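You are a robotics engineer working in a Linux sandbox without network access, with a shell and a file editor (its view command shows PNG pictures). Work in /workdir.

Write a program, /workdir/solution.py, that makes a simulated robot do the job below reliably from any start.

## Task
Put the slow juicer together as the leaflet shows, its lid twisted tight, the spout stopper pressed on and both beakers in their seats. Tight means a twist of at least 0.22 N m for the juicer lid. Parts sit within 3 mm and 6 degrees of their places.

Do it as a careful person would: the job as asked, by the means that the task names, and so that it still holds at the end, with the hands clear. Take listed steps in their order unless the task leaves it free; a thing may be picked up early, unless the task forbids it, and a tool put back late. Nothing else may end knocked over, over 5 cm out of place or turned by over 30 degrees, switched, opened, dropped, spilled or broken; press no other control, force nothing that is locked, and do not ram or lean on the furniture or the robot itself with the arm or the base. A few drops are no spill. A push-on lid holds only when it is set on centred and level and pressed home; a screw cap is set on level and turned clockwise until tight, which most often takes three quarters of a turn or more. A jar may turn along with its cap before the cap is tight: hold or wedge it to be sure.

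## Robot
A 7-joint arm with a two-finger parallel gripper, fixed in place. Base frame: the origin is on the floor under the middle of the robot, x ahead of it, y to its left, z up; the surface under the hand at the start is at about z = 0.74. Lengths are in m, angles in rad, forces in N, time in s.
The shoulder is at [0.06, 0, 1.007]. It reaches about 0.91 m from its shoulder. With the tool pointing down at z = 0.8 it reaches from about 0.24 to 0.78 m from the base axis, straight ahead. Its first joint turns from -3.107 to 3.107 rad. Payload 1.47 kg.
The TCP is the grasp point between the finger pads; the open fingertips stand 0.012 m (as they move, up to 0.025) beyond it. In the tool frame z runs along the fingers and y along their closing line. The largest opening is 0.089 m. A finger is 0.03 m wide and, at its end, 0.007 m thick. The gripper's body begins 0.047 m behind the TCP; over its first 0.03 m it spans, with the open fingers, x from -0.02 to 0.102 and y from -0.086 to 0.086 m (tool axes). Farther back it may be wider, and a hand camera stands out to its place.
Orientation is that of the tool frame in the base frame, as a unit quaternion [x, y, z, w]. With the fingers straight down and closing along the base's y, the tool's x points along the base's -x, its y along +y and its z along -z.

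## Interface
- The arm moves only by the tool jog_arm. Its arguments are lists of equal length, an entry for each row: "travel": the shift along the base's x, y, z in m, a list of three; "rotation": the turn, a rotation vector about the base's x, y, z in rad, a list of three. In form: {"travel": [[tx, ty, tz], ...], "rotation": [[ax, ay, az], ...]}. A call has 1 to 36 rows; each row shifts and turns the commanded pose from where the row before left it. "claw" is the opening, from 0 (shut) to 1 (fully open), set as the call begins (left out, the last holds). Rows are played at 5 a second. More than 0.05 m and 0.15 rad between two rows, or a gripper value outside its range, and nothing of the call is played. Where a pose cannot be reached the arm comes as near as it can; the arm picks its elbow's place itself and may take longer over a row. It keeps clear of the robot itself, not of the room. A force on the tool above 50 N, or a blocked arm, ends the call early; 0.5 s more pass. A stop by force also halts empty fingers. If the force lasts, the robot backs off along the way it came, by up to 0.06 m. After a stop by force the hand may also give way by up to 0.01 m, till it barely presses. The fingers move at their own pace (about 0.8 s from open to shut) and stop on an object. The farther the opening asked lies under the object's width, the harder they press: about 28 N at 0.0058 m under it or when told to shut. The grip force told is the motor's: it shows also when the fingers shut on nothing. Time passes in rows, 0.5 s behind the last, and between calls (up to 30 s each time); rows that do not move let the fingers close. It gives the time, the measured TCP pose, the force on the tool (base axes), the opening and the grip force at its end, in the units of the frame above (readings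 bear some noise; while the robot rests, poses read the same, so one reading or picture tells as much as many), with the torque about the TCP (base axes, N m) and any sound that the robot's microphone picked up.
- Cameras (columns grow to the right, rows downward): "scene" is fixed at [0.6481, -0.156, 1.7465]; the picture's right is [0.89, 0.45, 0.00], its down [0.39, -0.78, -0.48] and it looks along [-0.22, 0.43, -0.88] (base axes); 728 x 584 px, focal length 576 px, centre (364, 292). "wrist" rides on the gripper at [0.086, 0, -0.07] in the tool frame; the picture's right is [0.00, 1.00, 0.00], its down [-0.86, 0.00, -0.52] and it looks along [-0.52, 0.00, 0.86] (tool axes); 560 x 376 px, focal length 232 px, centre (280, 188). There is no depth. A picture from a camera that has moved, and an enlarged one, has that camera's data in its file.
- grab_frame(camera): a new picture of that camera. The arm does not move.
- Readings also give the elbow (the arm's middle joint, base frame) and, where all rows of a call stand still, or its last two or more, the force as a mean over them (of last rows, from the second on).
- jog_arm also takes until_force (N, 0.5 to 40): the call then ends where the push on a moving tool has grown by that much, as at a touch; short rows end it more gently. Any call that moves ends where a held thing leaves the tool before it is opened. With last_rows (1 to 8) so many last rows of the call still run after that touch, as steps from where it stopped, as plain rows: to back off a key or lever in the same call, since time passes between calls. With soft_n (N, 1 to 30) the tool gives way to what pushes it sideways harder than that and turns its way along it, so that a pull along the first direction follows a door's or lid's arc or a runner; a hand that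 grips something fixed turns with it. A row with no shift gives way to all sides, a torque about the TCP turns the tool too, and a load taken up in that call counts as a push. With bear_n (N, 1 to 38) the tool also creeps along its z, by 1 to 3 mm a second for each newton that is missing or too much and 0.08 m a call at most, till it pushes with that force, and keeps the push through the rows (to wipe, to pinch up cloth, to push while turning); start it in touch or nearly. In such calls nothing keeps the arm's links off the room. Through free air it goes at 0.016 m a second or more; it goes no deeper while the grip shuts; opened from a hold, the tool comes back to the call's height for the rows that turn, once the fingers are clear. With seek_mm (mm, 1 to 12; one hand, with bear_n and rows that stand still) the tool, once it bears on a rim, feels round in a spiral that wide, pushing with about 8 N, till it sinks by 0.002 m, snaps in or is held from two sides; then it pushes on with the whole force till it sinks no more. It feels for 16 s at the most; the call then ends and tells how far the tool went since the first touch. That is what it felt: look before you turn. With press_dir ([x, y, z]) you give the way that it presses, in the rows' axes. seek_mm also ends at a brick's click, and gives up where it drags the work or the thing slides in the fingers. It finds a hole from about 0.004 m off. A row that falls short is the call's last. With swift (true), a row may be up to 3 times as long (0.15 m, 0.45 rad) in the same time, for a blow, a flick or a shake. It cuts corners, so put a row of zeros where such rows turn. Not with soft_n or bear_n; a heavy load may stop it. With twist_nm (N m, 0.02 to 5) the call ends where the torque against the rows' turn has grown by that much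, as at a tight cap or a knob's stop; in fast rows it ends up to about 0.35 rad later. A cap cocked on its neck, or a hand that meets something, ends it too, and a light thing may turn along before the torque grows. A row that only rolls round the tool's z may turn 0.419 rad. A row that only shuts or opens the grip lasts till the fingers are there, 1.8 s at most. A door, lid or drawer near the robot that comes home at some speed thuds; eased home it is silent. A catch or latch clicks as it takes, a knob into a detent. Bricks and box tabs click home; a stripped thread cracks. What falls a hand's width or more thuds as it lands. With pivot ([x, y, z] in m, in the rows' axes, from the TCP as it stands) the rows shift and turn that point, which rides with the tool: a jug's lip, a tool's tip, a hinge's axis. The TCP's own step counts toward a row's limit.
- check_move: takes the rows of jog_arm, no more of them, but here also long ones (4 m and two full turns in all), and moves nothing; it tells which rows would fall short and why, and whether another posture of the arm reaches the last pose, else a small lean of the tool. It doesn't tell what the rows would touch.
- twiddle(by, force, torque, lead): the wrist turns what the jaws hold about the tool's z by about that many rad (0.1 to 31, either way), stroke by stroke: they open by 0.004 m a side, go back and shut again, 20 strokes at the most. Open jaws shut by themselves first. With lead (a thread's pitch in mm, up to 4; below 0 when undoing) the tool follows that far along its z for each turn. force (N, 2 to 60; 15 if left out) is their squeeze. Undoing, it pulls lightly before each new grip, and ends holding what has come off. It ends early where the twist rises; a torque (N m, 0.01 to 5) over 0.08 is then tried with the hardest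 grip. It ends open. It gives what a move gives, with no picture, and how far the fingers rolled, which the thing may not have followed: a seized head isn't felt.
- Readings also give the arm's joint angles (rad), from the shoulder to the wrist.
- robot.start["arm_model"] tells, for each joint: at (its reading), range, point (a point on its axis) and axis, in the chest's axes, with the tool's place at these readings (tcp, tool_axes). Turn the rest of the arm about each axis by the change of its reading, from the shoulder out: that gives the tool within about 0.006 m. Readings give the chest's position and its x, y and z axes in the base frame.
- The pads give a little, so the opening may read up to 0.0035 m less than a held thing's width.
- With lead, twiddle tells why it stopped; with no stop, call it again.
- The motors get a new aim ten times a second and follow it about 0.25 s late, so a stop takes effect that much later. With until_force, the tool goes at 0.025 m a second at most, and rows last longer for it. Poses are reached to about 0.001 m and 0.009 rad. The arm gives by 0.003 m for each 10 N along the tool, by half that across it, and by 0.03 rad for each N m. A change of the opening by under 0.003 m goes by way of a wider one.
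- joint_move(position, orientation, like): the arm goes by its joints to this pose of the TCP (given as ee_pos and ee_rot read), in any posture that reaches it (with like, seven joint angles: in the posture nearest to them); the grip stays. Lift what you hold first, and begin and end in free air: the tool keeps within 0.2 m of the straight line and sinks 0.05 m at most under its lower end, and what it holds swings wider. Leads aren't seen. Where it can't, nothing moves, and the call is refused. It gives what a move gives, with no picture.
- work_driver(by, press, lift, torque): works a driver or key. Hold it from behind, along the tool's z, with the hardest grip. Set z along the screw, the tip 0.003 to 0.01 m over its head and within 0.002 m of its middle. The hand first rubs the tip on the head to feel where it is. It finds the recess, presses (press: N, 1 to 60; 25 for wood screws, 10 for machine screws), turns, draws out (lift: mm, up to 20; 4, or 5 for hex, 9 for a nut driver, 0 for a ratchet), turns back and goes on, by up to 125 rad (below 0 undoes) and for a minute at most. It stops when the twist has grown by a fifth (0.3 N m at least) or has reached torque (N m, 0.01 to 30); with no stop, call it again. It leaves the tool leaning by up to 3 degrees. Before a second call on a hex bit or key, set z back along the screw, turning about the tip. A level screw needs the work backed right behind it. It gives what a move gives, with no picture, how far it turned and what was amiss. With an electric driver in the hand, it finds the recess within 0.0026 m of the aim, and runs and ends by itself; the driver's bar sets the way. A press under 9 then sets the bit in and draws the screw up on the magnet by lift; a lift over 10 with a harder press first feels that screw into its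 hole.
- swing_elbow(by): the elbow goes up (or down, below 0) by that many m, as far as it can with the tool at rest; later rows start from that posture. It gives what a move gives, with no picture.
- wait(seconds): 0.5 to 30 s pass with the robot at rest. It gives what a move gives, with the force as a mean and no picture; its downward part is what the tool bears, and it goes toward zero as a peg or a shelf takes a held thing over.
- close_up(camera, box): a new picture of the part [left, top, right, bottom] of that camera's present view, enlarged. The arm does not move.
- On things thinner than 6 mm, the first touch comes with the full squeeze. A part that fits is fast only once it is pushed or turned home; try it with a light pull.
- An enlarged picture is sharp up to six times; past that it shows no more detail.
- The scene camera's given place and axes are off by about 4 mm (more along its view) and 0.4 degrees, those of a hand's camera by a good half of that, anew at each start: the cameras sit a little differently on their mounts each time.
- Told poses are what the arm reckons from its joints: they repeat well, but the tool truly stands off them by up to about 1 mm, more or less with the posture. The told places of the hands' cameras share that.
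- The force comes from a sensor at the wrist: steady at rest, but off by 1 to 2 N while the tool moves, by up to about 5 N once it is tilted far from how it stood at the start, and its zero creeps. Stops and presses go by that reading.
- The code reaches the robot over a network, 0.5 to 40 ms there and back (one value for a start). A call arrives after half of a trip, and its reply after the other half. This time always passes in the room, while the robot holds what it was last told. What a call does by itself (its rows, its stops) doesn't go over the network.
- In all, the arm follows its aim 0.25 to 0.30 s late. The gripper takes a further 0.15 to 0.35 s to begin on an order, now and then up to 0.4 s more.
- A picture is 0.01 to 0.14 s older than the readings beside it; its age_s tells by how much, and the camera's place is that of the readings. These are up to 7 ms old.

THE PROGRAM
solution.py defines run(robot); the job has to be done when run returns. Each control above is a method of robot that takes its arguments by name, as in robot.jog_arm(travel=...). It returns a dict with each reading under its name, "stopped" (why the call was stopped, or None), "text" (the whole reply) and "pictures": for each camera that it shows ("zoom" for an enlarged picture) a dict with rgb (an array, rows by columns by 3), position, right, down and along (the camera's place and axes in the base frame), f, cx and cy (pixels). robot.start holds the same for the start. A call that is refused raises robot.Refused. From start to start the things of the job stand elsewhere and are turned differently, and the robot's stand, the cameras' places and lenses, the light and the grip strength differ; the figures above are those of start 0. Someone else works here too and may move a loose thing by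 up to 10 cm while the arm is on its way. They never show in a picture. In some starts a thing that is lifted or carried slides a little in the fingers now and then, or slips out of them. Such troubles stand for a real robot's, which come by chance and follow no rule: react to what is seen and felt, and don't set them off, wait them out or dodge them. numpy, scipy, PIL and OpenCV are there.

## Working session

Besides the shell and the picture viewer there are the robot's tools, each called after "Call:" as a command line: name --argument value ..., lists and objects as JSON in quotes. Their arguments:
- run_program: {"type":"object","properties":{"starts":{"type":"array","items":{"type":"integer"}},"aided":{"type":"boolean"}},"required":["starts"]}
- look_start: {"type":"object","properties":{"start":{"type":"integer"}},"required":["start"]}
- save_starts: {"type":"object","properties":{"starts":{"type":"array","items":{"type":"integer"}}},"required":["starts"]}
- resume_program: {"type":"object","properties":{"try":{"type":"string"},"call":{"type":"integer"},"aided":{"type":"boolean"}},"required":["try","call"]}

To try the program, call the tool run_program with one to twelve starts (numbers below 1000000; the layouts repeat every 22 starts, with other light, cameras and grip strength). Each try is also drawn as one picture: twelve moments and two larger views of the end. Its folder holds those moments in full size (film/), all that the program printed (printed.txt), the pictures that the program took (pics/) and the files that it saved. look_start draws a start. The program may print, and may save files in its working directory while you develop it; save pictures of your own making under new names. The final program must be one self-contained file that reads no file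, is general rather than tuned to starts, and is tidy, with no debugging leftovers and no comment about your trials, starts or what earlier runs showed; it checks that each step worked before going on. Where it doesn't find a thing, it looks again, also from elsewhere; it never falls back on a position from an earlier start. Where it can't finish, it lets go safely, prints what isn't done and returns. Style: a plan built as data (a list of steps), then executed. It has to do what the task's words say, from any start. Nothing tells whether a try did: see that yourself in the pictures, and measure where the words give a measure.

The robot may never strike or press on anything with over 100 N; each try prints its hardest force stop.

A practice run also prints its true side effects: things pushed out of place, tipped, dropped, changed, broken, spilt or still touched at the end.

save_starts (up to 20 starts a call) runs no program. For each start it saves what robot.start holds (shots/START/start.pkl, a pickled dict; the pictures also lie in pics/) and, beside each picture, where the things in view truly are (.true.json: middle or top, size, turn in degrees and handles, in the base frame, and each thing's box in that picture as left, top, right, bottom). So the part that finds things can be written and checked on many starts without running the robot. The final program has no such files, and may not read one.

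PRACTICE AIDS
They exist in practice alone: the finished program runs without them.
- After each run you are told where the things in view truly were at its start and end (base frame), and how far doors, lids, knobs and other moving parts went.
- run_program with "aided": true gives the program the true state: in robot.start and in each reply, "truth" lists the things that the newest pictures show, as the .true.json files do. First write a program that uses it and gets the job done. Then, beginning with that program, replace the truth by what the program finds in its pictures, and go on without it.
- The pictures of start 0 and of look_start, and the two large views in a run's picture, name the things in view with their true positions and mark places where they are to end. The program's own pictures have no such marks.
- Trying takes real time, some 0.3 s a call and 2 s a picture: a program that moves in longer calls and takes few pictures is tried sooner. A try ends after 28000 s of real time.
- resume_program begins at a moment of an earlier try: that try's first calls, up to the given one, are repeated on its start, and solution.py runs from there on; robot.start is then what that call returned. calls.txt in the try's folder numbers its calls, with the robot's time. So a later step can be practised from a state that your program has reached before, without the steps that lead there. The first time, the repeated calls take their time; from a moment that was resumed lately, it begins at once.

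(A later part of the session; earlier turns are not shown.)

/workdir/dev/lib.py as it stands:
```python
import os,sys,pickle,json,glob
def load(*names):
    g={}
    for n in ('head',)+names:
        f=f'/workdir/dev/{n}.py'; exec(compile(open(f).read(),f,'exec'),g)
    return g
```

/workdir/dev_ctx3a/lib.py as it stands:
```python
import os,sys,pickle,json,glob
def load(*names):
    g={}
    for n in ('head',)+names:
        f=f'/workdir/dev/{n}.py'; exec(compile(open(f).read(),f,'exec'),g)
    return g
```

```bash
cd /workdir/dev; cat bench.py hunt.py ways.py
```

```text
# ---------------------------------------------------------------- what is known of the table

ON_TABLE = np.array([10 * MM, 10 * MM, 0.5 * MM, 0, 0, 0.1])
ON_CARRIER = np.array([3 * MM, 3 * MM, 1 * MM, 0.003, 0.003, 0.02])
ROUGHLY = np.array([20 * MM, 20 * MM, 4 * MM, 0, 0, 0.2])
ANYHOW = np.array([10 * MM, 10 * MM, 10 * MM, 0.01, 0.01, 0.1])
IN_SEAT = np.array([0.6 * MM, 0.6 * MM, 3 * MM, 0.02, 0.02, 0.05])
NEAR_SEAT = np.array([5 * MM, 5 * MM, 5 * MM, 0.1, 0.1, 0.1])
SLID = np.array([0.2 * MM, 0.3 * MM, 3 * MM, 0.003, 0.004, 0.01])
SWUNG = np.array([0.7 * MM, 0.5 * MM, 3 * MM, 0.03, 0.03, 0.02])


class Bench:
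    """The poses of the things, which of them is seated on which, and which have to be looked for."""

    def __init__(self):
        self.poses = {}
        self.carriers = {}
        self.lost = set(PARTS) - {"stand"}
        self.feet = []

    def riders(self, name):
        return [n for rider, carrier in self.carriers.items() if carrier == name for n in (rider, *self.riders(rider))]

    def move(self, name, T):
        """Gives a thing a new pose; what is seated on it goes along."""
        for rider in self.riders(name):
            self.poses[rider] = T @ inverse(self.poses[name]) @ self.poses[rider]
        self.poses[name] = T

    def found(self, name, T):
        self.move(name, T)
        self.lost.discard(name)
        self.feet.append(T[:2, 3])
        if name == "gate" and lean_of(T) < 0.1:
            self.poses["stand"] = shifted(T, -PARTS[name].rest * MM * UP)

    def seat(self, step):
        carrier = self.poses[step.carrier]
        return upright(apply(carrier, np.array([step.seat[0], 0, step.seat[1]]) * MM), yaw_of(carrier))

    def things(self, *without):
        return [(PARTS[name].shape, T) for name, T in self.poses.items() if name not in {*without, *self.lost}]

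    def top(self):
        """The height of the juicer as far as it is built."""
        return max(self.poses[n][2, 3] + PARTS[n].shape.height for n in ["base", *self.carriers])

    def rooms(self, points, radii, *without):
        """The room between these balls and each thing near them."""
        rooms = [0.05]
        low, high = points.min(0) - 0.1, points.max(0) + 0.1
        for shape, T in self.things(*without):
            middle = apply(T, shape.middle)
            if np.linalg.norm(middle - np.clip(middle, low, high)) < shape.radius:
                local = apply(inverse(T), points)
                near = np.all(np.abs(local - shape.middle) < shape.half + radii[:, None] + 0.04, 1)
                if near.any():
                    rooms.append((shape.distance(local[near]) - radii[near]).min())
        return np.array(rooms)

    def fit(self, views, name, T, sigmas, spans=np.zeros(6), frame=None):
        """Where the views show a thing near T, and the share of its edges that they show there."""
        part = PARTS[name]
        if frame is None:
            frame = T
            sigmas, spans = (np.r_[v[:5], v[5] * (part.turns < 24)] for v in (sigmas, spans))
        for view in views:
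            view.blinds = self.things(name)
        kept = refine(views, part.shape, T, frame, sigmas)
        starts, step = search(views, part.shape, T, frame, spans) if np.any(spans) else ((), 0)
        others = [refine(views, part.shape, start, frame, sigmas, (2 * step, 1.2 * MM, 0.7 * MM)) for start in starts]
        return max([kept, *others], key=lambda fit: fit[1] + 0.02 * (fit is kept))

# ---------------------------------------------------------------- looking for things by their colour

# Brightness, red over green and blue over green (logarithms) beside the table's own, and how much each varies.
COLOURS = {
    "table": ((0, 0, 0), (0.17, 0.028, 0.022)),
    "floor": ((-0.05, 0.33, -0.35), (0.25, 0.06, 0.07)),
    "teal": ((-0.33, 0, -0.09), (0.2, 0.045, 0.04)),
    "black": ((-1.1, 0.06, -0.03), (0.35, 0.09, 0.08)),
    "green": ((-0.4, -0.26, -0.6), (0.4, 0.12, 0.22)),
    "yellow": ((-0.1, 0.27, -0.95), (0.4, 0.1, 0.35)),
    "red": ((-0.35, 0.9, -0.08), (0.4, 0.25, 0.1)),
    "orange": ((-0.15, 0.7, -0.65), (0.3, 0.15, 0.2)),
    "brown": ((-0.6, 0.46, -0.35), (0.3, 0.1, 0.1)),
    "cream": ((0.25, 0.18, -0.25), (0.35, 0.05, 0.07)),
    "paper": ((0.2, 0.16, -0.16), (0.35, 0.04, 0.04)),
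}
COMPASS = np.array(arc(1, 0, 337.5, 15))


@lru_cache(1)
def colour_maps(view):
    """For each colour, how well every pixel agrees with it. The table is the bluest large surface in view."""
    logs = np.log(cv2.GaussianBlur(view.rgb, (0, 0), 0.7) + 6)
    marks = np.dstack([logs.mean(2), logs[..., 0] - logs[..., 1], logs[..., 2] - logs[..., 1]])
    blueness = cv2.blur(marks[..., 2] - marks[..., 1], (5, 5))
    blue = np.float32(blueness > np.percentile(blueness, 92) - 0.08)[..., None]
    marks -= np.median(marks[blue[..., 0] > 0], 0)
    marks -= cv2.blur(marks * blue, (121, 121)) / (cv2.blur(blue, (121, 121))[..., None] + 0.02)
    agree = {name: (1 + np.sum(((marks - np.float32(mean)) / np.float32(spread)) ** 2, 2) / 6) ** -4
             for name, (mean, spread) in COLOURS.items()}
    maps = {name: np.float32(a / (a + agree["floor"] + agree["table"] * (name != "table") + 0.03)) for name, a in agree.items()}
    paper = cv2.blur(maps["paper"], (15, 15))
    ink = (cv2.blur(marks[..., 0], (7, 7)) - marks[..., 0] > 0.05) & (maps["table"] < 0.2)
    maps["print"] = np.minimum(cv2.blur(np.float32(ink), (15, 15)) / 0.08, 1) * (paper > 0.5)
    return maps


def likeness(view, maps, part, poses, margin):
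    """How well the colours in and round the part's outline agree with the view, at each of these poses."""
    def pixels(points):
        return view.project(points @ poses[:, :3, :3].transpose(0, 2, 1) + poses[:, None, :3, 3])

    step = part.shape.radius / 4
    outline = pixels(part.shape.surface(step))
    extent = outline @ COMPASS.T
    round_it = np.take_along_axis(outline, extent.argmax(1)[..., None], 1)
    round_it = round_it + COMPASS * (2 + margin * view.scale(poses[:, :3, 3]))[:, None, None]
    inside = np.prod([np.mean(sample(maps[colour], patch) * view.contains(patch), 1) for colour, patch in
                      ((colour, pixels(solid.surface(step))) for colour, solid in zip(part.colours, part.shape.solids))], 0)
    alike = np.max([sample(maps[colour], round_it) for colour in part.colours], 0).mean(1)
    on_table = np.minimum(0.2 + 2 * sample(maps["table"], round_it).mean(1), 1)
    return inside ** (1 / len(part.colours)) * (1 - alike) * on_table


def candidates(view, bench, name):
    """The poses on the table for which the view's colours speak most."""
    part, maps = PARTS[name], colour_maps(view)
    step = max(3 * MM, part.shape.radius / 9)
    x, y = np.meshgrid(np.arange(-0.3, 1.0, step), np.arange(-0.3, 1.0, step))
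    feet = np.c_[x.ravel(), y.ravel(), np.full(x.size, TABLE + part.rest * MM)]
    middles = feet + part.shape.middle[2] * UP
    pixels = view.project(middles).reshape(*x.shape, 2)
    size = int(part.shape.radius * view.f / (view.eye[2] - TABLE)) + 3
    keep = (view.contains(pixels) & (sample(cv2.blur(maps[part.colours[0]], (size, size)), pixels) > 0.1)
            & (sample(cv2.blur(maps["table"], (4 * size, 4 * size)), pixels) > (0.1 if size > 30 else 0.25))).ravel()
    for shape, T in view.hand + bench.things("stand", *bench.riders(name)):
        local = apply(inverse(T), middles[keep])
        keep[keep] = (shape.distance(local) > 0) & ~shape.hides(local, apply(inverse(T), view.eye), 0)
    yaws = np.arange(0, 2 * np.pi / part.turns, max(1.5 * step, 8 * MM) / part.shape.radius) if part.turns < 24 else [0]
    poses = np.tile([upright((0, 0, 0), yaw) for yaw in yaws], (keep.sum(), 1, 1))
    poses[:, :3, 3] = np.repeat(feet[keep], len(yaws), 0)
    if name == "leaflet":
        poses = poses[np.sum(poses[:, :2, 1] * unit(poses[:, :2, 3]), 1) > 0.7]
    if not len(poses):
        return []
    scores = np.concatenate([likeness(view, maps, part, chunk, step)
                             for chunk in np.array_split(poses, len(poses) // 2000 + 1)])
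    corners = poses[:, :2, 3] + (name == "leaflet") * poses[:, :2, :3] @ part.shape.half
    best = peaks(corners, scores, min(part.shape.radius, 0.07), 12 if name == "leaflet" else 3)
    return [poses[i] for i in best if scores[i] > 0.42]

# ---------------------------------------------------------------- grasps and ways

CEILING = TABLE + 0.125
LIFT = 45 * MM
TILTS = np.radians([0, 8, 16, 24, 32, 40])

# pose: the tool in the part's frame. away: the way out of the grasp, in the same frame.
Grasp = namedtuple("Grasp", "pose away width opening depth tilt")


def grasps(grip):
    """The ways to take a part, with the hand tilted ever more about its closing line."""
    width, depth = grip.width * MM, (grip.high - grip.low) / np.cos(np.radians(grip.slope)) * MM
    for tilt, azimuth, side in product(TILTS, grip.azimuths, (1, -1) if grip.radius else (1,)):
        wall = upright((0, 0, 0), np.radians(azimuth)) @ pose(
            [0, side * grip.radius * MM, grip.low * MM], turn([-side * np.radians(grip.slope), 0, 0]))
        R = turn([0, -tilt, 0]) @ DOWN
        back = np.clip(0.3 * depth / max(np.tan(tilt), 1e-3), 6 * MM, PAD_HALF_WIDTH * np.cos(tilt))
        tcp = [-back, 0, 0] + PAD_HALF_WIDTH * R[:, 0] - fingertip(width - 2 * MM) * R[:, 2]
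        yield Grasp(wall @ pose(tcp, R), wall[:3, 2], width, min(width + 2 * grip.spare * MM, FULL_GAP), depth, tilt)


def strain(tool):
    """What it costs the arm to stand at this pose; endless where it cannot."""
    arm = posture(tool)
    if not (0.21 < arm.stretch < 0.636 and 0.28 < arm.bend < 2.6 and abs(arm.roll) < 2.6):
        return np.inf
    return (max(arm.stretch - 0.60, 0) / 0.03) ** 2 + (max(0.27 - arm.stretch, 0) / 0.05) ** 2 + 0.1 * arm.roll ** 2


def crowding(rooms, wanted):
    return np.inf if rooms.min() < 1.0 * MM else float(np.sum((3 * np.maximum(1 - rooms / wanted, 0) ** 2) ** 2))


def best_turn(bench, name, grasp, T, rise, limit=np.inf, free=False):
    """The cost and the pose of the part, turned about its axis, that suit this grasp best at T.

    A free part is set down on the table: it may stand any way round, but has to keep clear of the other things.
    """
    turns = 24 if free else PARTS[name].turns
    options = []
    for k in range(turns):
        turned = T @ upright((0, 0, 0), 2 * np.pi * k / turns)
        tool = turned @ grasp.pose
        options.append((max(strain(tool), strain(shifted(tool, rise * UP))), k, turned))
    best = limit, None
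    for cost, _, turned in sorted(options):
        if cost >= best[0]:
            break
        tool, away = turned @ grasp.pose, turned[:3, :3] @ grasp.away
        points, radii = body(tool, grasp.opening, 5 * MM)
        shifts = [k * grasp.depth * away for k in (0, 0.5, 1)] + [k * rise * UP for k in (0.33, 0.67, 1)]
        cost += crowding(bench.rooms(np.concatenate([points + s for s in shifts]), np.tile(radii, 6), name), 0.02)
        if free:
            skin = apply(turned, PARTS[name].shape.surface(6 * MM))
            cost += crowding(bench.rooms(skin, np.full(len(skin), 5 * MM), name), 0.02)
        if cost < best[0]:
            best = cost, turned
    return best if best[1] is not None else (np.inf, None)


def best_grasp(bench, name, goals):
    """The grasp that serves best where the part lies and at the goals (pose, rise), and the part's pose for it."""
    best = np.inf, None, None
    for grasp in grasps(PARTS[name].grip):
        cost = (grasp.tilt / 0.25) ** 2
        for T, rise in (*goals, (bench.poses[name], LIFT)):
            if cost < best[0]:
                more, turned = best_turn(bench, name, grasp, T, rise, best[0] - cost)
                cost += more
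        if cost < best[0]:
            best = cost, grasp, turned
    return best[1:]


def best_spot(bench, name, grasp):
    """A free place between the spots where things have stood, at which the held part can be set down."""
    shape, hull = PARTS[name].shape, cv2.convexHull(np.float32(bench.feet))
    spots = []
    for angle, distance in product(np.arange(-0.2, 1.8, 0.04), np.arange(0.40, 0.72, 0.02)):
        foot = from_polar(angle, distance, TABLE)[:3, 3]
        if cv2.pointPolygonTest(hull, tuple(foot[:2]), True) > 0.01:
            room = min(s.distance(apply(inverse(T), foot + np.outer([0.005, 0.05, 0.1], UP))).min()
                       for s, T in bench.things(name)) - shape.half[:2].min()
            if room > 6 * MM:
                spots.append((abs(distance - 0.52) / 4 - min(room, 0.08), foot))
    for _, foot in sorted(spots, key=itemgetter(0))[:40]:
        _, T = best_turn(bench, name, grasp, upright(foot), LIFT, free=True)
        if T is not None:
            return T
    raise Trouble(f"there is no free place for the {name}")


def best_stroke(bench, name):
    """The grasp, the part's pose at the start and the angle of the longest clockwise turn that the arm can give."""
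    middle = bench.poses[name][:3, 3]
    starts = [upright(middle, bearing(middle) + angle) for angle in np.arange(2.4, -2.5, -0.2)]
    for grasp in grasps(PARTS[name].grip):
        free = [T for T in starts if np.isfinite(strain(shifted(T @ grasp.pose, (grasp.depth + 15 * MM) * UP)))]
        if len(free) > 6:
            return grasp, free[0], 0.2 * (len(free) - 1)
    raise Trouble(f"the arm cannot turn the {name} where it stands")


def best_way(bench, start, goal, gap, load, floor):
    """Tool poses from start to goal that keep clear of everything; load is (name, its pose in the tool) or None."""
    carried = apply(load[1], PARTS[load[0]].shape.surface(10 * MM)) if load else np.zeros((0, 3))
    lowest = min(apply(T, np.r_[hand(gap).surface(12 * MM), carried])[:, 2].min() - T[2, 3] for T in (start, goal))
    level = max(start[2, 3], goal[2, 3], floor - lowest)
    ways = []
    for rise, distance in product((0, 0.04, 0.08, 0.13, 0.19), (np.inf, 0.58, 0.48, 0.38)):
        way = sweep([polar(T) for T in (start, within_reach(start, level + rise, distance),
                                        within_reach(goal, level + rise, distance), goal)])
        ways.append((0.1 * len(way) + 5 * rise, len(ways), way))
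    best = np.inf, None
    for cost, _, way in sorted(ways):
        if cost >= best[0]:
            break
        for tool in way[:-1]:
            points, radii = body(tool, gap, 12 * MM)
            rooms = bench.rooms(np.r_[points, apply(tool, carried)], np.r_[radii, np.zeros(len(carried))],
                                *(load[:1] if load else ()))
            price = crowding(rooms, 0.04) + (0 if reachable(tool) else 100)
            cost += min(price, 200) if apart(start, tool) < 0.03 else price
            if cost >= best[0]:
                break
        else:
            best = cost, way
    if best[1] is None:
        raise Trouble("there is no free way for the arm")
    return best[1]


def nearest_turn(name, T, like):
    """T turned about its axis, as far as the part's symmetry allows, to come nearest to another pose."""
    turns, angle = PARTS[name].turns, yaw_of(inverse(T) @ like)
    if turns < 24:
        angle = np.round(angle * turns / (2 * np.pi)) * 2 * np.pi / turns
    return T @ upright((0, 0, 0), angle)
```

```bash
cd /workdir/dev; cat job.py spy.py aid.py
```

```text
# ---------------------------------------------------------------- the job

# Bearing and distance of the places on the table that the hand's camera looks down on in a search.
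LOOKOUTS = [(0.75, 0.6), (0.3, 0.56), (1.2, 0.56), (0.75, 0.44), (-0.1, 0.65), (1.6, 0.65), (0.5, 0.68), (1.0, 0.68)]
MERIT = itemgetter(0)
FAIR = 0.75
ATTEMPTS = 6
TWIST = 0.38


class Job:
    def __init__(self, robot):
        self.arm = Arm(robot)
        self.bench = Bench()
        self.held = self.grasp = self.in_hand = None
        self.way_out = None

    # ---- moving

    def travel(self, goal, floor=CEILING, **how):
        load = (self.held, self.in_hand) if self.held else None
        gap = max(self.arm.gap, how.get("claw", 0) * FULL_GAP)
        if self.arm.follow(best_way(self.bench, self.arm.aim, goal, gap, load, floor), **how):
            raise Trouble("something is in the way")

    def hover(self, tool, height, **how):
        """Goes over this pose, with the lowest point of the hand and its load at this height."""
        points = hand(0).surface(12 * MM)
        if self.held:
            points = np.r_[points, apply(self.in_hand, PARTS[self.held].shape.surface(10 * MM))]
        self.travel(within_reach(tool, tool[2, 3] + height - apply(tool, points)[:, 2].min()), **how)

    def overlook(self, angle, distance):
        self.travel(from_polar(angle, np.clip(distance - 0.1, 0.34, 0.58), TABLE + 0.42, lean_y=-0.54), TABLE + 0.2)

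    # ---- seeing

    def look_at(self, *names, margin=0.0):
        if self.held:
            self.bench.poses[self.held] = self.arm.tool @ self.in_hand
        return self.picture([(name, self.bench.poses[name]) for name in names], margin)

    def picture(self, things, margin):
        points = np.concatenate([apply(T, PARTS[name].shape.surface(8 * MM)) for name, T in things])
        view = self.arm.look(np.concatenate([points + margin * np.r_[way, 0] for way in COMPASS[::4]]))
        if self.held:
            self.bench.poses[self.held] = view.tool @ self.in_hand
        return view

    def sightings(self, wide, name, closer=True):
        """Poses at which a wide view's colours suggest the thing, each with how well its edges bear that out."""
        part = PARTS[name]
        shift = max(15 * MM, part.shape.radius / 4.5)
        spans = np.array([shift, shift, 0, 0, 0, 0.25 if part.turns == 1 else 0.4])
        for guess in candidates(wide, self.bench, name):
            view = self.picture([(name, guess)], shift) if closer else wide
            T, share = max((self.bench.fit([view], name, guess @ upright((0, 0, 0), angle), ROUGHLY, spans)
                            for angle in (np.arange(4) * np.pi / 4 if part.turns == 2 else [0])), key=itemgetter(1))
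            if name == "base" and name in self.bench.poses and abs(yaw_of(inverse(T) @ self.bench.poses[name])) > np.pi / 2:
                T = T @ HALF_TURN
            yield share / part.seen, upright(np.r_[T[:2, 3], guess[2, 3]], yaw_of(T))

    def find(self, *names):
        """Searches for the lost ones of these things, first near where they were last."""
        def lost():
            return [name for name in names if name in self.bench.lost]

        last = [self.bench.poses[name][:3, 3] for name in lost() if name in self.bench.poses]
        best = {name: (FAIR, None) for name in names}
        for lookout in [(bearing(p), span(p)) for p in last] + LOOKOUTS:
            if not lost():
                return
            self.overlook(*lookout)
            wide = self.arm.look()
            for name in lost():
                for merit, T in self.sightings(wide, name):
                    best[name] = max(best[name], (merit, T), key=MERIT)
                    if merit >= 1:
                        self.bench.found(name, T)
                        break
        for name in lost():
            if best[name][1] is None:
                raise Trouble(f"the {name} is nowhere to be seen")
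            self.bench.found(name, best[name][1])

    def track(self, view, name, shift):
        """Updates a loose thing from a view; gives how far it stands from where it was thought to be."""
        old, points = self.bench.poses[name], PARTS[name].shape.surface(8 * MM)
        T, share = self.bench.fit([view], name, old, ON_TABLE, np.array([shift, shift, 0, 0, 0, 0.2]))
        if share < 0.85 * PARTS[name].seen:
            self.bench.lost.add(name)
            self.find(name)
            return np.inf
        self.bench.move(name, T)
        return np.linalg.norm(apply(T, points) - apply(old, points), axis=1).max()

    def check_hold(self, view):
        """Measures how the part sits in the fingers: it slides downward, and swings where its wall is pinched."""
        part, closing = PARTS[self.held], view.tool[:3, 1]
        level = unit(np.cross(UP, closing))
        frame = pose(apply(view.tool, [0, 0, fingertip(self.arm.gap) - self.grasp.depth / 2]),
                     np.c_[level, closing, np.cross(level, closing)])
        pinched = bool(part.grip.radius)
        ways = [(SLID, np.array([0, 0, 12 * MM, 0, 0, 0])), (SWUNG, np.array([2 * MM, 0, 12 * MM, 0, 0.15, 0.15 * pinched]))]
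        for sigmas, spans in ways[pinched:]:
            T, share = self.bench.fit([view], self.held, view.tool @ self.in_hand, sigmas, spans, frame)
            if share >= 0.7 * part.seen:
                self.in_hand, self.bench.poses[self.held] = inverse(view.tool) @ T, T
                return True
        return False

    def check_seat(self, step):
        """Tells whether the part is seen in its seat, in doubt from two sides, and notes where it is seen."""
        name, part = step.part, PARTS[step.part]
        home = self.bench.poses[name] = nearest_turn(name, self.bench.seat(step), self.bench.poses[name])
        views = []
        for sigmas, shift in ((IN_SEAT, 0), (NEAR_SEAT, 4 * MM)):
            if views:
                roll = polar(self.arm.aim)[5]
                self.hover(from_polar(bearing(home[:3, 3]), span(home[:3, 3]), TABLE, roll=roll - np.copysign(1.8, roll)),
                           max(self.bench.top(), home[2, 3] + part.shape.height) + 0.03)
            views.append(self.look_at(name, step.carrier))
            T, share = self.bench.fit(views, name, home, sigmas, np.array([shift, shift, 6 * MM + shift, 0, 0, 0]))
            off = np.linalg.norm(apply(T, part.shape.middle) - apply(home, part.shape.middle))
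            self.note("seated", (inverse(home) @ T)[:3, 3], f"lean {np.degrees(lean_of(T)):.1f} share {share:.2f}")
            if share >= 0.8 * part.seen and off < 2 * MM + shift / 4 and angle_between(home, T) < 0.08:
                self.bench.poses[name] = upright(np.r_[T[:2, 3], home[2, 3]], yaw_of(T))
                return True
        self.bench.poses[name] = T
        if share < 0.8 * part.seen:
            self.bench.lost.add(name)
        return False

    # ---- handling

    def holds(self):
        return bool(self.held) and -4.5 * MM < self.arm.gap - self.grasp.width < 1.5 * MM and self.arm.gap > 1 * MM

    def take_hold(self, name, grasp, T):
        """Goes down round the part from just over it and shuts the fingers."""
        self.way_out = self.arm.aim
        self.arm.line(shifted(T @ grasp.pose, (grasp.depth + 6 * MM) * (T[:3, :3] @ grasp.away)))
        if self.arm.line(T @ grasp.pose, 4 * MM, until_force=5):
            raise Trouble(f"the fingers met something on their way round the {name}")
        self.arm.claw(0)
        self.held, self.grasp, self.in_hand = name, grasp, inverse(self.arm.tool) @ T
        self.in_hand[1, 3] = inverse(grasp.pose)[1, 3]
        if not self.holds():
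            raise Trouble(f"the fingers did not close on the {name}")

    def let_go(self):
        T = self.bench.poses[self.held] = self.arm.tool @ self.in_hand
        self.held = self.way_out = None
        self.arm.claw(self.grasp.opening)
        self.arm.line(shifted(self.arm.aim, (self.grasp.depth + 15 * MM) * (T[:3, :3] @ self.grasp.away)), 0.01)

    def pick(self, step):
        """Picks a part up so that it can go to its seat; if no grasp serves for both, it is moved first."""
        name = step.part
        for _ in range(ATTEMPTS):
            grasp, T = best_grasp(self.bench, name, [(self.bench.seat(step), step.entry * MM + 5 * MM)])
            direct = grasp is not None
            if not direct:
                grasp, T = best_grasp(self.bench, name, [])
            if grasp is None:
                raise Trouble(f"there is no way to grasp the {name}")
            self.hover(T @ grasp.pose, max(CEILING, T[2, 3] + PARTS[name].shape.height + 0.025), claw=grasp.opening / FULL_GAP)
            if self.track(self.look_at(name, margin=0.02), name, 12 * MM) > 15 * MM:
                continue
            T = nearest_turn(name, self.bench.poses[name], T)
            self.travel(shifted(T @ grasp.pose, (grasp.depth + 15 * MM) * (T[:3, :3] @ grasp.away)), TABLE)
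            if self.track(self.look_at(name, margin=0.005), name, 4 * MM) > 5 * MM:
                continue
            self.take_hold(name, grasp, nearest_turn(name, self.bench.poses[name], T))
            self.way_out = None
            seated = T[2, 3] > TABLE + 8 * MM
            self.arm.line(shifted(self.arm.aim, max(LIFT, seated * (step.entry + 5) * MM) * UP), 0.012)
            if direct:
                return
            self.put_aside()
        raise Trouble(f"the {name} could not be picked up for its seat")

    def put_aside(self):
        """Sets the held part down on a free spot of the table."""
        spot = best_spot(self.bench, self.held, self.grasp._replace(pose=inverse(self.in_hand)))
        self.hover(spot @ inverse(self.in_hand), CEILING)
        self.check_hold(self.look_at(self.held))
        self.travel(shifted(spot, 15 * MM * UP) @ inverse(self.in_hand), TABLE)
        self.lower(spot, 4)
        name = self.held
        self.let_go()
        self.bench.poses[name] = spot

    def bring(self, step):
        """Brings the held part just over its seat; gives the pose that it has at home."""
        name, rise = step.part, step.entry * MM + 5 * MM
        for _ in range(ATTEMPTS):
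            _, home = best_turn(self.bench, name, self.grasp._replace(pose=inverse(self.in_hand)), self.bench.seat(step), rise)
            if home is None:
                raise Trouble(f"the {name} cannot be brought to its seat in this grasp")
            self.hover(home @ inverse(self.in_hand), self.bench.top() + 0.025)
            view = self.look_at(name, "base")
            if not self.check_hold(view):
                raise Trouble(f"the {name} does not sit in the fingers as it should")
            if self.track(view, "base", 8 * MM) > 10 * MM:
                continue
            home = nearest_turn(name, self.bench.seat(step), home)
            self.travel(shifted(home, rise * UP) @ inverse(self.in_hand), TABLE, until_force=8)
            view = self.look_at(name, step.carrier)
            self.check_hold(view)
            T, share = self.bench.fit([view], step.carrier, self.bench.poses[step.carrier], ON_CARRIER,
                                      np.array([2 * MM, 2 * MM, 0, 0, 0, 0.05]))
            if share >= 0.7 * PARTS[step.carrier].seen:
                self.bench.move(step.carrier, T)
                home = nearest_turn(name, self.bench.seat(step), home)
                self.arm.settle(shifted(home, rise * UP) @ inverse(self.in_hand))
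                self.way_out = self.arm.aim
                return home
        raise Trouble(f"the seat of the {name} does not stay where it was seen")

    def height_over(self, home):
        return (self.arm.tool @ self.in_hand)[2, 3] - home[2, 3]

    def lower(self, home, force):
        goal = shifted(self.arm.aim, -(self.height_over(home) + 8 * MM) * UP)
        return self.arm.line(goal, 2.5 * MM, until_force=force)

    def wiggle(self):
        """Feels for the seat in a small spiral, bearing down lightly."""
        start, share = self.arm.aim, np.linspace(0, 1, 29)[1:]
        radii, angles = 1.8 * MM * np.sin(np.pi * share ** 1.5), 7 * np.pi * share
        rows = [shifted(start, [r * np.cos(a), r * np.sin(a), 0]) for r, a in zip(radii, angles)]
        self.arm.follow(rows + [start] * 4, bear_n=3, press_dir=[0, 0, -1])

    def insert(self, step, home):
        """Lowers the held part until it is borne at the height of its seat."""
        for slack in (2 * MM, 2 * MM, 5 * MM):
            touched = self.lower(home, 4)
            self.note("lowered", self.height_over(home))
            if abs(self.height_over(home)) > 2 * MM:
                self.check_hold(self.look_at(step.part))
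            if touched and self.height_over(home) <= slack:
                return
            if touched:
                self.wiggle()
        raise Trouble(f"the {step.part} does not go into its seat")

    def leave(self, step):
        self.let_go()
        if not self.check_seat(step):
            raise Trouble(f"the {step.part} is not seen in its seat")
        self.bench.carriers[step.part] = step.carrier

    def recover(self, step):
        """After trouble: backs out, sets down what is held, and counts the step's part as lost if it fell."""
        if self.held and not self.holds():
            self.bench.poses[self.held] = self.arm.tool @ self.in_hand
            self.bench.lost.add(self.held)
            self.held = None
            self.arm.claw(self.grasp.opening)
        if self.held in self.bench.carriers:
            self.let_go()
        if self.way_out is not None:
            way_out, self.way_out = self.way_out, None
            self.arm.line(way_out, 6 * MM)
        if self.held:
            self.put_aside()

    # ---- the steps

    def spot(self, step):
        """Finds a tall thing with the scene camera, so that the arm can keep clear of it from the first move on."""
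        name = step.part
        merit, T = max(self.sightings(self.arm.overview(), name, closer=False), key=MERIT, default=(0, None))
        if merit < FAIR:
            return self.find(name)
        self.bench.found(name, T)
        self.overlook(bearing(T[:3, 3]), 0.6)
        T, share = self.bench.fit([self.arm.look()], name, T, ON_TABLE, np.array([0.025, 0.025, 0, 0, 0, 0.06]))
        if share >= PARTS[name].seen:
            self.bench.move(name, T)

    def measure(self, step):
        """Finds the camera's true place on its mount, and which way round the base stands, from four views of it."""
        name, views, poses = step.part, [], []
        self.find(name)
        T = self.bench.poses[name]
        for roll, height in ((-2.2, 0.20), (-0.75, 0.18), (0.75, 0.24), (2.2, 0.18)):
            self.hover(from_polar(bearing(T[:3, 3]), span(T[:3, 3]), TABLE, roll=roll), TABLE + height, claw=1.0)
            views.append(self.look_at(name, margin=0.01))
            place, share = self.bench.fit(views[-1:], name, T, ANYHOW, np.array([0.01, 0.01, 0.008, 0, 0, 0.04]))
            poses.append(place)
            if share < PARTS[name].seen:
                self.bench.lost.add(name)
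                raise Trouble(f"the {name} is no longer where it was seen")
        misfit, correction, T = min((calibrate(views, PARTS[name].shape, [place @ way for place in poses], T @ way)
                                     for way in (np.eye(4), HALF_TURN)), key=itemgetter(0))
        self.note("calibrated", misfit, correction[:3, 3])
        if misfit > 0.4 * MM:
            self.bench.lost.add(name)
            raise Trouble(f"the views of the {name} do not agree")
        self.arm.correction = correction
        self.bench.move(name, T)

    def survey(self, _):
        self.find(*PARTS)

    def set_in(self, step):
        self.find("base", step.part)
        self.pick(step)
        self.insert(step, self.bring(step))
        self.leave(step)

    def press_on(self, step):
        """A harder push than needed would lever the bowl up, so the force grows only until the snap is heard."""
        self.find("base", step.part)
        self.pick(step)
        home = self.bring(step)
        self.arm.heard = ""
        for force in (4, 6, 9, 13):
            self.lower(home, force)
            self.note("pressed", self.height_over(home), self.arm.heard.strip())
            if "snap" in self.arm.heard.split("pop")[-1]:
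                break
            self.wiggle()
        else:
            raise Trouble(f"the {step.part} does not snap on")
        self.leave(step)
        if "snap" not in self.arm.heard.split("pop")[-1]:
            del self.bench.carriers[step.part]
            raise Trouble(f"the {step.part} came loose again")

    def tighten(self, step):
        """Turns the part clockwise, stroke by stroke, until the twist is reached with the part down in its seat."""
        for _ in range(12):
            grasp, T, angle = best_stroke(self.bench, step.part)
            self.travel(shifted(T @ grasp.pose, (grasp.depth + 15 * MM) * UP), TABLE, claw=grasp.opening / FULL_GAP)
            idle = self.arm.twist
            self.take_hold(step.part, grasp, T)
            tight = False
            for share in np.diff(np.linspace(0, angle, int(angle / 0.8) + 2)):
                axis = upright((self.arm.aim @ self.in_hand)[:3, 3])
                rows = [nudged(self.arm.aim, np.r_[0, 0, 0, 0, 0, -a], axis) for a in np.linspace(0, share, 15)[1:]]
                tight = self.arm.follow(rows, bear_n=6, press_dir=[0, 0, -1],
                                        twist_nm=float(np.clip(TWIST - (self.arm.twist - idle), 0.08, TWIST)))
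                self.note("twist", tight, self.height_over(self.bench.seat(step)), self.arm.twist - idle)
                if tight:
                    break
            self.let_go()
            if tight:
                if not self.check_seat(step):
                    raise Trouble(f"the {step.part} binds before it is down")
                return
        raise Trouble(f"the {step.part} does not get tight")

    def stand_clear(self, _):
        self.overlook(*LOOKOUTS[0])


def carry_out(job, step, errors):
    """Does a step, taking it up again after trouble; tells whether it got done."""
    for attempt in range(ATTEMPTS):
        try:
            if attempt:
                job.recover(step)
            getattr(job, step.action.replace(" ", "_"))(step)
            return True
        except errors as trouble:
            print(f"{step.action} {step.part}: {trouble}")
    return False


def run(robot):
    job, errors = Job(robot), (Trouble, robot.Refused)
    for done, step in enumerate(PLAN):
        if not carry_out(job, step, errors):
            carry_out(job, PLAN[-1], errors)
            print("Not done:", "; ".join(f"{s.action} {s.part}" for s in PLAN[done:-1]))
            return
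    print("The juicer is put together.")

import pickle, time, os, traceback
np.set_printoptions(precision=2, suppress=True, linewidth=200)
T0 = time.time(); LAST = {'n': 0, 'truth': {}, 'fit': 0}
LOG = open('log.txt', 'w')
def log(*a): print(*a, file=LOG, flush=True)
_print = print
def print(*a, **k):
    _print(*a, **k)
    if 'file' not in k: _print(*a, file=LOG, flush=True)
class Spy:
    def __init__(s, r): s.r = r; s.start = r.start; s.Refused = r.Refused
    def __getattr__(s, k):
        f = getattr(s.r, k)
        def g(**a):
            r = f(**a); LAST['n'] += 1
            if r.get('pictures') and 'truth' in r: LAST['truth'] = _truth(r)
            if k not in ('wait', 'close_up', 'grab_frame', 'check_move'):
                o = ' '.join(f'{x}={a[x]:.2f}' if isinstance(a[x], float) else f'{x}={a[x]}' for x in a if x not in ('travel', 'rotation', 'orientation', 'like', 'position'))
                extra = [l for l in r['text'].split('\n') if not l.startswith(('t:', 'ee_', 'wrist_f', 'moment', 'finger_', 'joint', 'elbow', 'stopped', 'heard', 'chest', 'mean force')) and l.strip()]
                log(f"  #{LAST['n']} {k[:5]} t={r['t']} n={len(a.get('travel', []))} {o}", (np.array(r['ee_pos']) * 1e3).round(1).tolist(), 'F', r['wrist_force'], 'M', r['moment'], 'gap', round(r['finger_gap'] * 1e3, 1), r['finger_force'], 'q37', r['joint angles'][2], r['joint angles'][6], ('HEARD ' + str(r['heard'])) if r.get('heard') else '', 'STOP ' + r['stopped'][11:60] if r['stopped'] else '', ('XTRA ' + ' | '.join(extra)[:200]) if extra else '')
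            return r
        return g
def _note(self, *a): log('   ', *[x * 1e3 if isinstance(x, np.ndarray) and abs(x).max() < 1.0 else round(x * 1e3, 2) if isinstance(x, float) else x for x in a])
Job.note = _note
_fit = Bench.fit
def _spyfit(self, views, name, T, sigmas, spans=np.zeros(6), frame=None):
    t = time.time(); T2, share = _fit(self, views, name, T, sigmas, spans, frame); LAST['fit'] += 1
    fr = T if frame is None else frame; d = inverse(fr) @ T2 @ inverse(T) @ fr
    e = LAST['truth'].get(name); tr = ''
    f1 = lambda a: '[' + ' '.join(f'{x:.1f}' for x in a) + ']'
    if e: tr = f"err {f1((apply(T2, PARTS[name].shape.middle + ([0, 0, -0.002] if name == 'base' else 0)) - e['centre']) * 1e3)} tilt {e['tilt']}/{np.degrees(lean_of(T2)):.1f}" + (f" yaw {e['yaw']}/{np.degrees(yaw_of(T2)):.1f}" if PARTS[name].turns < 24 else '')
    log(f"  fit{LAST['fit']} {name} {share:.2f} d", f1(d[:3, 3] * 1e3), f1(np.degrees(rotvec(d[:3, :3]))), 'at', f1((T2[:3, 3] - TABLE * UP) * 1e3), f'{time.time()-t:.1f}s', tr)
    v = views[-1]
    im = np.ascontiguousarray(np.clip(255 * (v.rgb / np.percentile(v.rgb, 99.5)) ** 0.7, 0, 255).astype(np.uint8)[..., ::-1])
    p, _ = v.trace(PARTS[name].shape, T2)
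    for u in v.project(apply(T2, p)): cv2.circle(im, (int(u[0] * 16), int(u[1] * 16)), 12, (255, 0, 255), -1, cv2.LINE_AA, 4)
    cv2.putText(im, f"{LAST['fit']} {name} {share:.2f}", (4, 16), 0, 0.5, (0, 255, 255), 1)
    cv2.imwrite(f"fit{LAST['fit']:03d}.jpg", im, [cv2.IMWRITE_JPEG_QUALITY, 88])
    pickle.dump(dict(views=[dict(rgb=v.rgb.astype(np.uint8), told=v.told, camera=v.camera, f=v.f, centre=v.centre, gap=LAST.get('gap')) for v in views], name=name, T=T, T2=T2, share=share, sigmas=sigmas, spans=spans, frame=frame, poses=dict(self.poses), truth=LAST['truth']), open(f"fit{LAST['fit']:03d}.pkl", 'wb'))
    return T2, share
Bench.fit = _spyfit
_look = Arm.look
def _spylook(self, points=None):
    v = _look(self, points); LAST['gap'] = self.gap
    if points is None: pickle.dump(dict(views=[dict(rgb=v.rgb.astype(np.uint8), told=v.told, camera=v.camera, f=v.f, centre=v.centre, gap=self.gap)], truth=LAST['truth']), open(f"wide{LAST['n']:03d}.pkl", 'wb')); log(f"  wide{LAST['n']:03d}")
    return v
Arm.look = _spylook

TRUE = {'juicer base':'base','juice beaker':'juice beaker','pulp beaker':'pulp beaker','juice sieve':'sieve','juicer bowl':'bowl','pulp gate':'gate','sealing ring':'ring','wiper cage':'cage','strainer basket':'basket','juicer auger':'auger','feed hopper':'hopper','food pusher':'pusher','spout stopper':'stopper','juicer lid':'lid','small drying stand':'stand','slow juicer leaflet':'leaflet'}
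def _truth(reply):
    t = reply.get('truth') or []
    t = t['things'] if isinstance(t, dict) else t
    return {TRUE[e['name']]: e for e in t if e['name'] in TRUE}
_carry = carry_out
def carry_out(job, step, errors):
    k = PLAN.index(step)
    if RESUME and 'done' not in LAST:
        st = pickle.load(open(RESUME, 'rb'))
        if k < st['step']: return True
        LAST['done'] = 1; LAST['n'] += st['n']; job.arm.correction = st['corr']; job.bench.__dict__.update(st['bench'])
    if k > LASTSTEP: return True
    log('==', k, step.action, step.part, 'call', LAST['n'], job.arm.reading['t'], round(time.time()-T0))
    pickle.dump(dict(step=k, n=LAST['n'], corr=job.arm.correction, bench=job.bench.__dict__), open(f'state{k}.pkl', 'wb'))
    return _carry(job, step, errors)
_run = run
def run(robot):
    robot = Spy(robot)
    if RESUME:
        robot.start = {**robot.wait(seconds=0.5), 'pictures': robot.grab_frame(camera='wrist')['pictures']}
    try: _run(robot)
    except Exception: traceback.print_exc(file=__import__('sys').stdout)
    print('real', round(time.time()-T0))
```

```bash
cd /workdir; cat lg.sh c.sh; for d in runs/013* runs/016* runs/017*; do awk -v d=$d '/^==/{s=$3" "$4" "$5" "$6} /left the tool|thud/{print d, s, "|", substr(prev,1,70), "=>", substr($0,1,75)} /#/{prev=$0}' $d/log.txt; done | cut -c6-230; cat dev/off.py
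```

```text
#!/bin/bash
# lg.sh run_start (e.g. 15_7) [from-pattern] [count] [width]: compact log
f=/workdir/runs/$(printf %03d ${1%_*})_start${1#*_}/log.txt
if [ -n "$2" ]; then grep -A${3:-30} -m1 -- "$2" $f | cut -c1-${4:-210}; else grep -E "^[^ ]|fit|STOP|XTRA|HEARD|^    |wide" $f | cut -c1-150; fi
#!/bin/bash
# filter: compact log lines
grep -vE "^  wide|^--" | sed -E 's/jog_a //; s/ M \[[^]]*\]//; s/q37 [-0-9.]+ [-0-9.]+//; s/the force on the tool changed.*/touch/; s/ [0-9.]+s err/ err/; s/press_dir=\[0, 0, -1\] //; s/,//g; s/ +/ /g' | cut -c1-${1:-140}
013_start4 set in hopper call |   #321 jog_a t=498.3 n=4  [-2.7, 527.9, 828.2] F [-0.4, 0.6, -0.7] M [ =>   #322 jog_a t=500.7 n=21  [-2.9, 528.8, 1063.1] F [0.5, 1.0, -0.2] M [-0.1
016_start3 set in pulp beaker |   #52 jog_a t=75.7 n=4  [751.2, -6.8, 857.0] F [-0.3, 0.1, -0.8] M [-0 =>   #53 jog_a t=79.2 n=24  [703.7, 217.3, 988.1] F [2.0, -0.4, 0.2] M [0.18, 
016_start3 set in pulp beaker |   #53 jog_a t=79.2 n=24  [703.7, 217.3, 988.1] F [2.0, -0.4, 0.2] M [0 => set in pulp beaker: stopped in row 13: the held thing left the tool
016_start3 set in auger call |   #401 jog_a t=663.0 n=7  [473.8, 465.3, 1045.9] F [-0.4, 0.4, -0.4] M =>   #402 jog_a t=664.0 n=4  [474.1, 465.2, 1045.9] F [-0.3, 0.1, -0.1] M [0.0
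016_start3 set in auger call |   #402 jog_a t=664.0 n=4  [474.1, 465.2, 1045.9] F [-0.3, 0.1, -0.1] M => set in auger: stopped in row 1: the held thing left the tool
017_start0 set in bowl call |   #129 jog_a t=202.0 n=4  [296.9, 740.1, 840.3] F [0.0, 0.2, 0.1] M [- =>   #130 jog_a t=202.8 n=21  [296.9, 740.1, 839.6] F [-0.6, -0.4, -0.2] M [0.
017_start0 set in bowl call |   #130 jog_a t=202.8 n=21  [296.9, 740.1, 839.6] F [-0.6, -0.4, -0.2]  => set in bowl: stopped in row 1: the held thing left the tool
017_start0 set in cage call |   #241 jog_a t=388.9 n=4  [651.0, 303.1, 862.8] F [0.0, 0.0, 0.3] M [- =>   #242 jog_a t=390.2 n=13  [651.0, 302.8, 862.6] F [0.3, -0.2, 0.9] M [0.02
017_start0 set in cage call |   #242 jog_a t=390.2 n=13  [651.0, 302.8, 862.6] F [0.3, -0.2, 0.9] M  => set in cage: stopped in row 1: the held thing left the tool
017_start1 set in cage call |   #223 jog_a t=367.4 n=16  [408.3, 418.8, 1015.7] F [0.2, -0.2, -0.8]  =>   #226 jog_a t=372.4 n=12  [215.7, 590.3, 992.7] F [-2.9, 1.3, -0.4] M [-0.
017_start1 set in cage call |   #226 jog_a t=372.4 n=12  [215.7, 590.3, 992.7] F [-2.9, 1.3, -0.4] M => set in cage: stopped in row 12: the held thing left the tool
017_start13 set in cage call |   #220 jog_a t=354.2 n=4  [694.5, 292.5, 864.8] F [0.6, 0.0, -0.3] M [ =>   #221 jog_a t=355.4 n=18  [694.5, 292.2, 864.7] F [0.3, 0.0, 0.2] M [-0.01
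017_start13 set in cage call |   #221 jog_a t=355.4 n=18  [694.5, 292.2, 864.7] F [0.3, 0.0, 0.2] M [ => set in cage: stopped in row 1: the held thing left the tool
017_start2 set in auger call |   #276 jog_a t=457.8 n=4  [700.3, -74.0, 879.8] F [-0.4, 0.1, -1.7] M  =>   #277 jog_a t=461.8 n=20  [647.9, 191.4, 1062.0] F [-1.7, 4.1, 1.9] M [-0.
017_start2 set in auger call |   #277 jog_a t=461.8 n=20  [647.9, 191.4, 1062.0] F [-1.7, 4.1, 1.9] M => set in auger: stopped in row 15: the held thing left the tool
017_start5 set in hopper call |   #337 jog_a t=587.7 n=2  [383.8, 381.7, 1053.3] F [-0.8, -0.4, 2.6] M =>   #338 jog_a t=592.4 n=19  [537.6, 92.8, 981.9] F [-1.0, -0.8, -2.6] M [0.0
017_start5 set in hopper call |   #338 jog_a t=592.4 n=19  [537.6, 92.8, 981.9] F [-1.0, -0.8, -2.6] M => set in hopper: stopped in row 18: the held thing left the tool
017_start6 set in basket call |   #299 jog_a t=514.2 n=4  [621.3, 215.1, 868.8] F [-0.3, 0.3, -0.9] M  =>   #300 jog_a t=516.6 n=14  [621.6, 217.9, 1030.6] F [-0.4, 1.4, 0.9] M [-0.
017_start6 set in basket call |   #300 jog_a t=516.6 n=14  [621.6, 217.9, 1030.6] F [-0.4, 1.4, 0.9] M => set in basket: stopped in row 8: the held thing left the tool
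import sys; sys.path[:0]=['/workdir','/workdir/dev']
from lib import *
from mont import mont
globals().update(load(*os.environ.get('MODS','geom vision').split()))
np.set_printoptions(precision=2,suppress=True,linewidth=200)
def bright(rgb):
    im=np.asarray(rgb,np.float32); return np.ascontiguousarray(np.clip(255*(im/np.percentile(im,99.5))**0.7,0,255).astype(np.uint8)[...,::-1])
def overlay(v,items,s=1.5,txt=None):
    im=cv2.resize(bright(v.rgb),None,fx=s,fy=s,interpolation=cv2.INTER_CUBIC)
    for k,(shape,T) in enumerate(items):
        p,n=v.trace(shape,T)
        for u in (v.project(apply(T,p))+0.5)*s-0.5:
            cv2.circle(im,(int(u[0]*16),int(u[1]*16)),14,[(255,0,255),(0,255,255),(0,0,255),(255,255,0)][k%4],-1,cv2.LINE_AA,4)
    if txt: cv2.putText(im,txt,(4,18),0,0.55,(0,255,255),2)
    return im
def ring(r0,r1,z0,z1,**k): return Turned([(r0,z0),(r1,z0),(r1,z1),(r0,z1)],**k)
def hough(views,T,rmax,zmax,cx=0,cy=0,cell=0.25):
    r=np.arange(1,rmax,cell)*MM; z=np.arange(-3,zmax,cell)*MM; t=np.linspace(0,2*np.pi,120,endpoint=False)
    o=np.c_[np.cos(t),np.sin(t),0*t]; H=np.zeros((len(z),len(r)))
    for v in views:
        du,dv=v.slopes(0.5)
        for i,zz in enumerate(z):
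            P=r[:,None,None]*o+[cx*MM,cy*MM,zz]; u=v.project(apply(T,P)); a=unit(v.project(apply(T,P+1e-4*np.cross(UP,o)))-u)
            A,B=sample(du,u),sample(dv,u)
            ac=np.linalg.norm(-A*a[...,1:]+B*a[...,:1],axis=2); al=np.linalg.norm(A*a[...,:1]+B*a[...,1:],axis=2)
            H[i]+=np.mean(np.maximum(ac-2*al,0)/(ac+0.8)*v.contains(u),1)
    return r,z,H/len(views)
def ortho(v,T,z,x0,x1,y0,y1,k,grid=10):
    a,b=np.meshgrid(np.arange(x0,x1,1/k),np.arange(y1,y0,-1/k))
    im=bright(sample(v.rgb,v.project(apply(T,np.stack([a,b,0*a+z],-1)*MM))))
    for g in range(-300,300,grid):
        if x0<=g<x1: im[::4,int((g-x0)*k)]=(0,255,255 if g%50==0 else 0)
        if y0<g<=y1: im[int((y1-g)*k),::4]=(0,255,255 if g%50==0 else 0)
    return im
def loadfit(run,n,start='*',kind='fit'):
    d=pickle.load(open(glob.glob(f'/workdir/runs/{run:03d}_start{start}')[0]+f'/{kind}{n:03d}.pkl','rb')); V=[]
    for w in d['views']:
        t=w['told']; v=View(dict(right=t[:3,0],down=t[:3,1],along=t[:3,2],position=t[:3,3],f=w['f'],cx=w['centre'][0]+.5,cy=w['centre'][1]+.5,rgb=w['rgb'])); v.camera=w['camera']
        if 'hand' in globals() and w['gap'] is not None: v.hand=[(hand(w['gap']),v.tool)]
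        V.append(v)
    d['views']=V; d['v']=V[0]; return d
```

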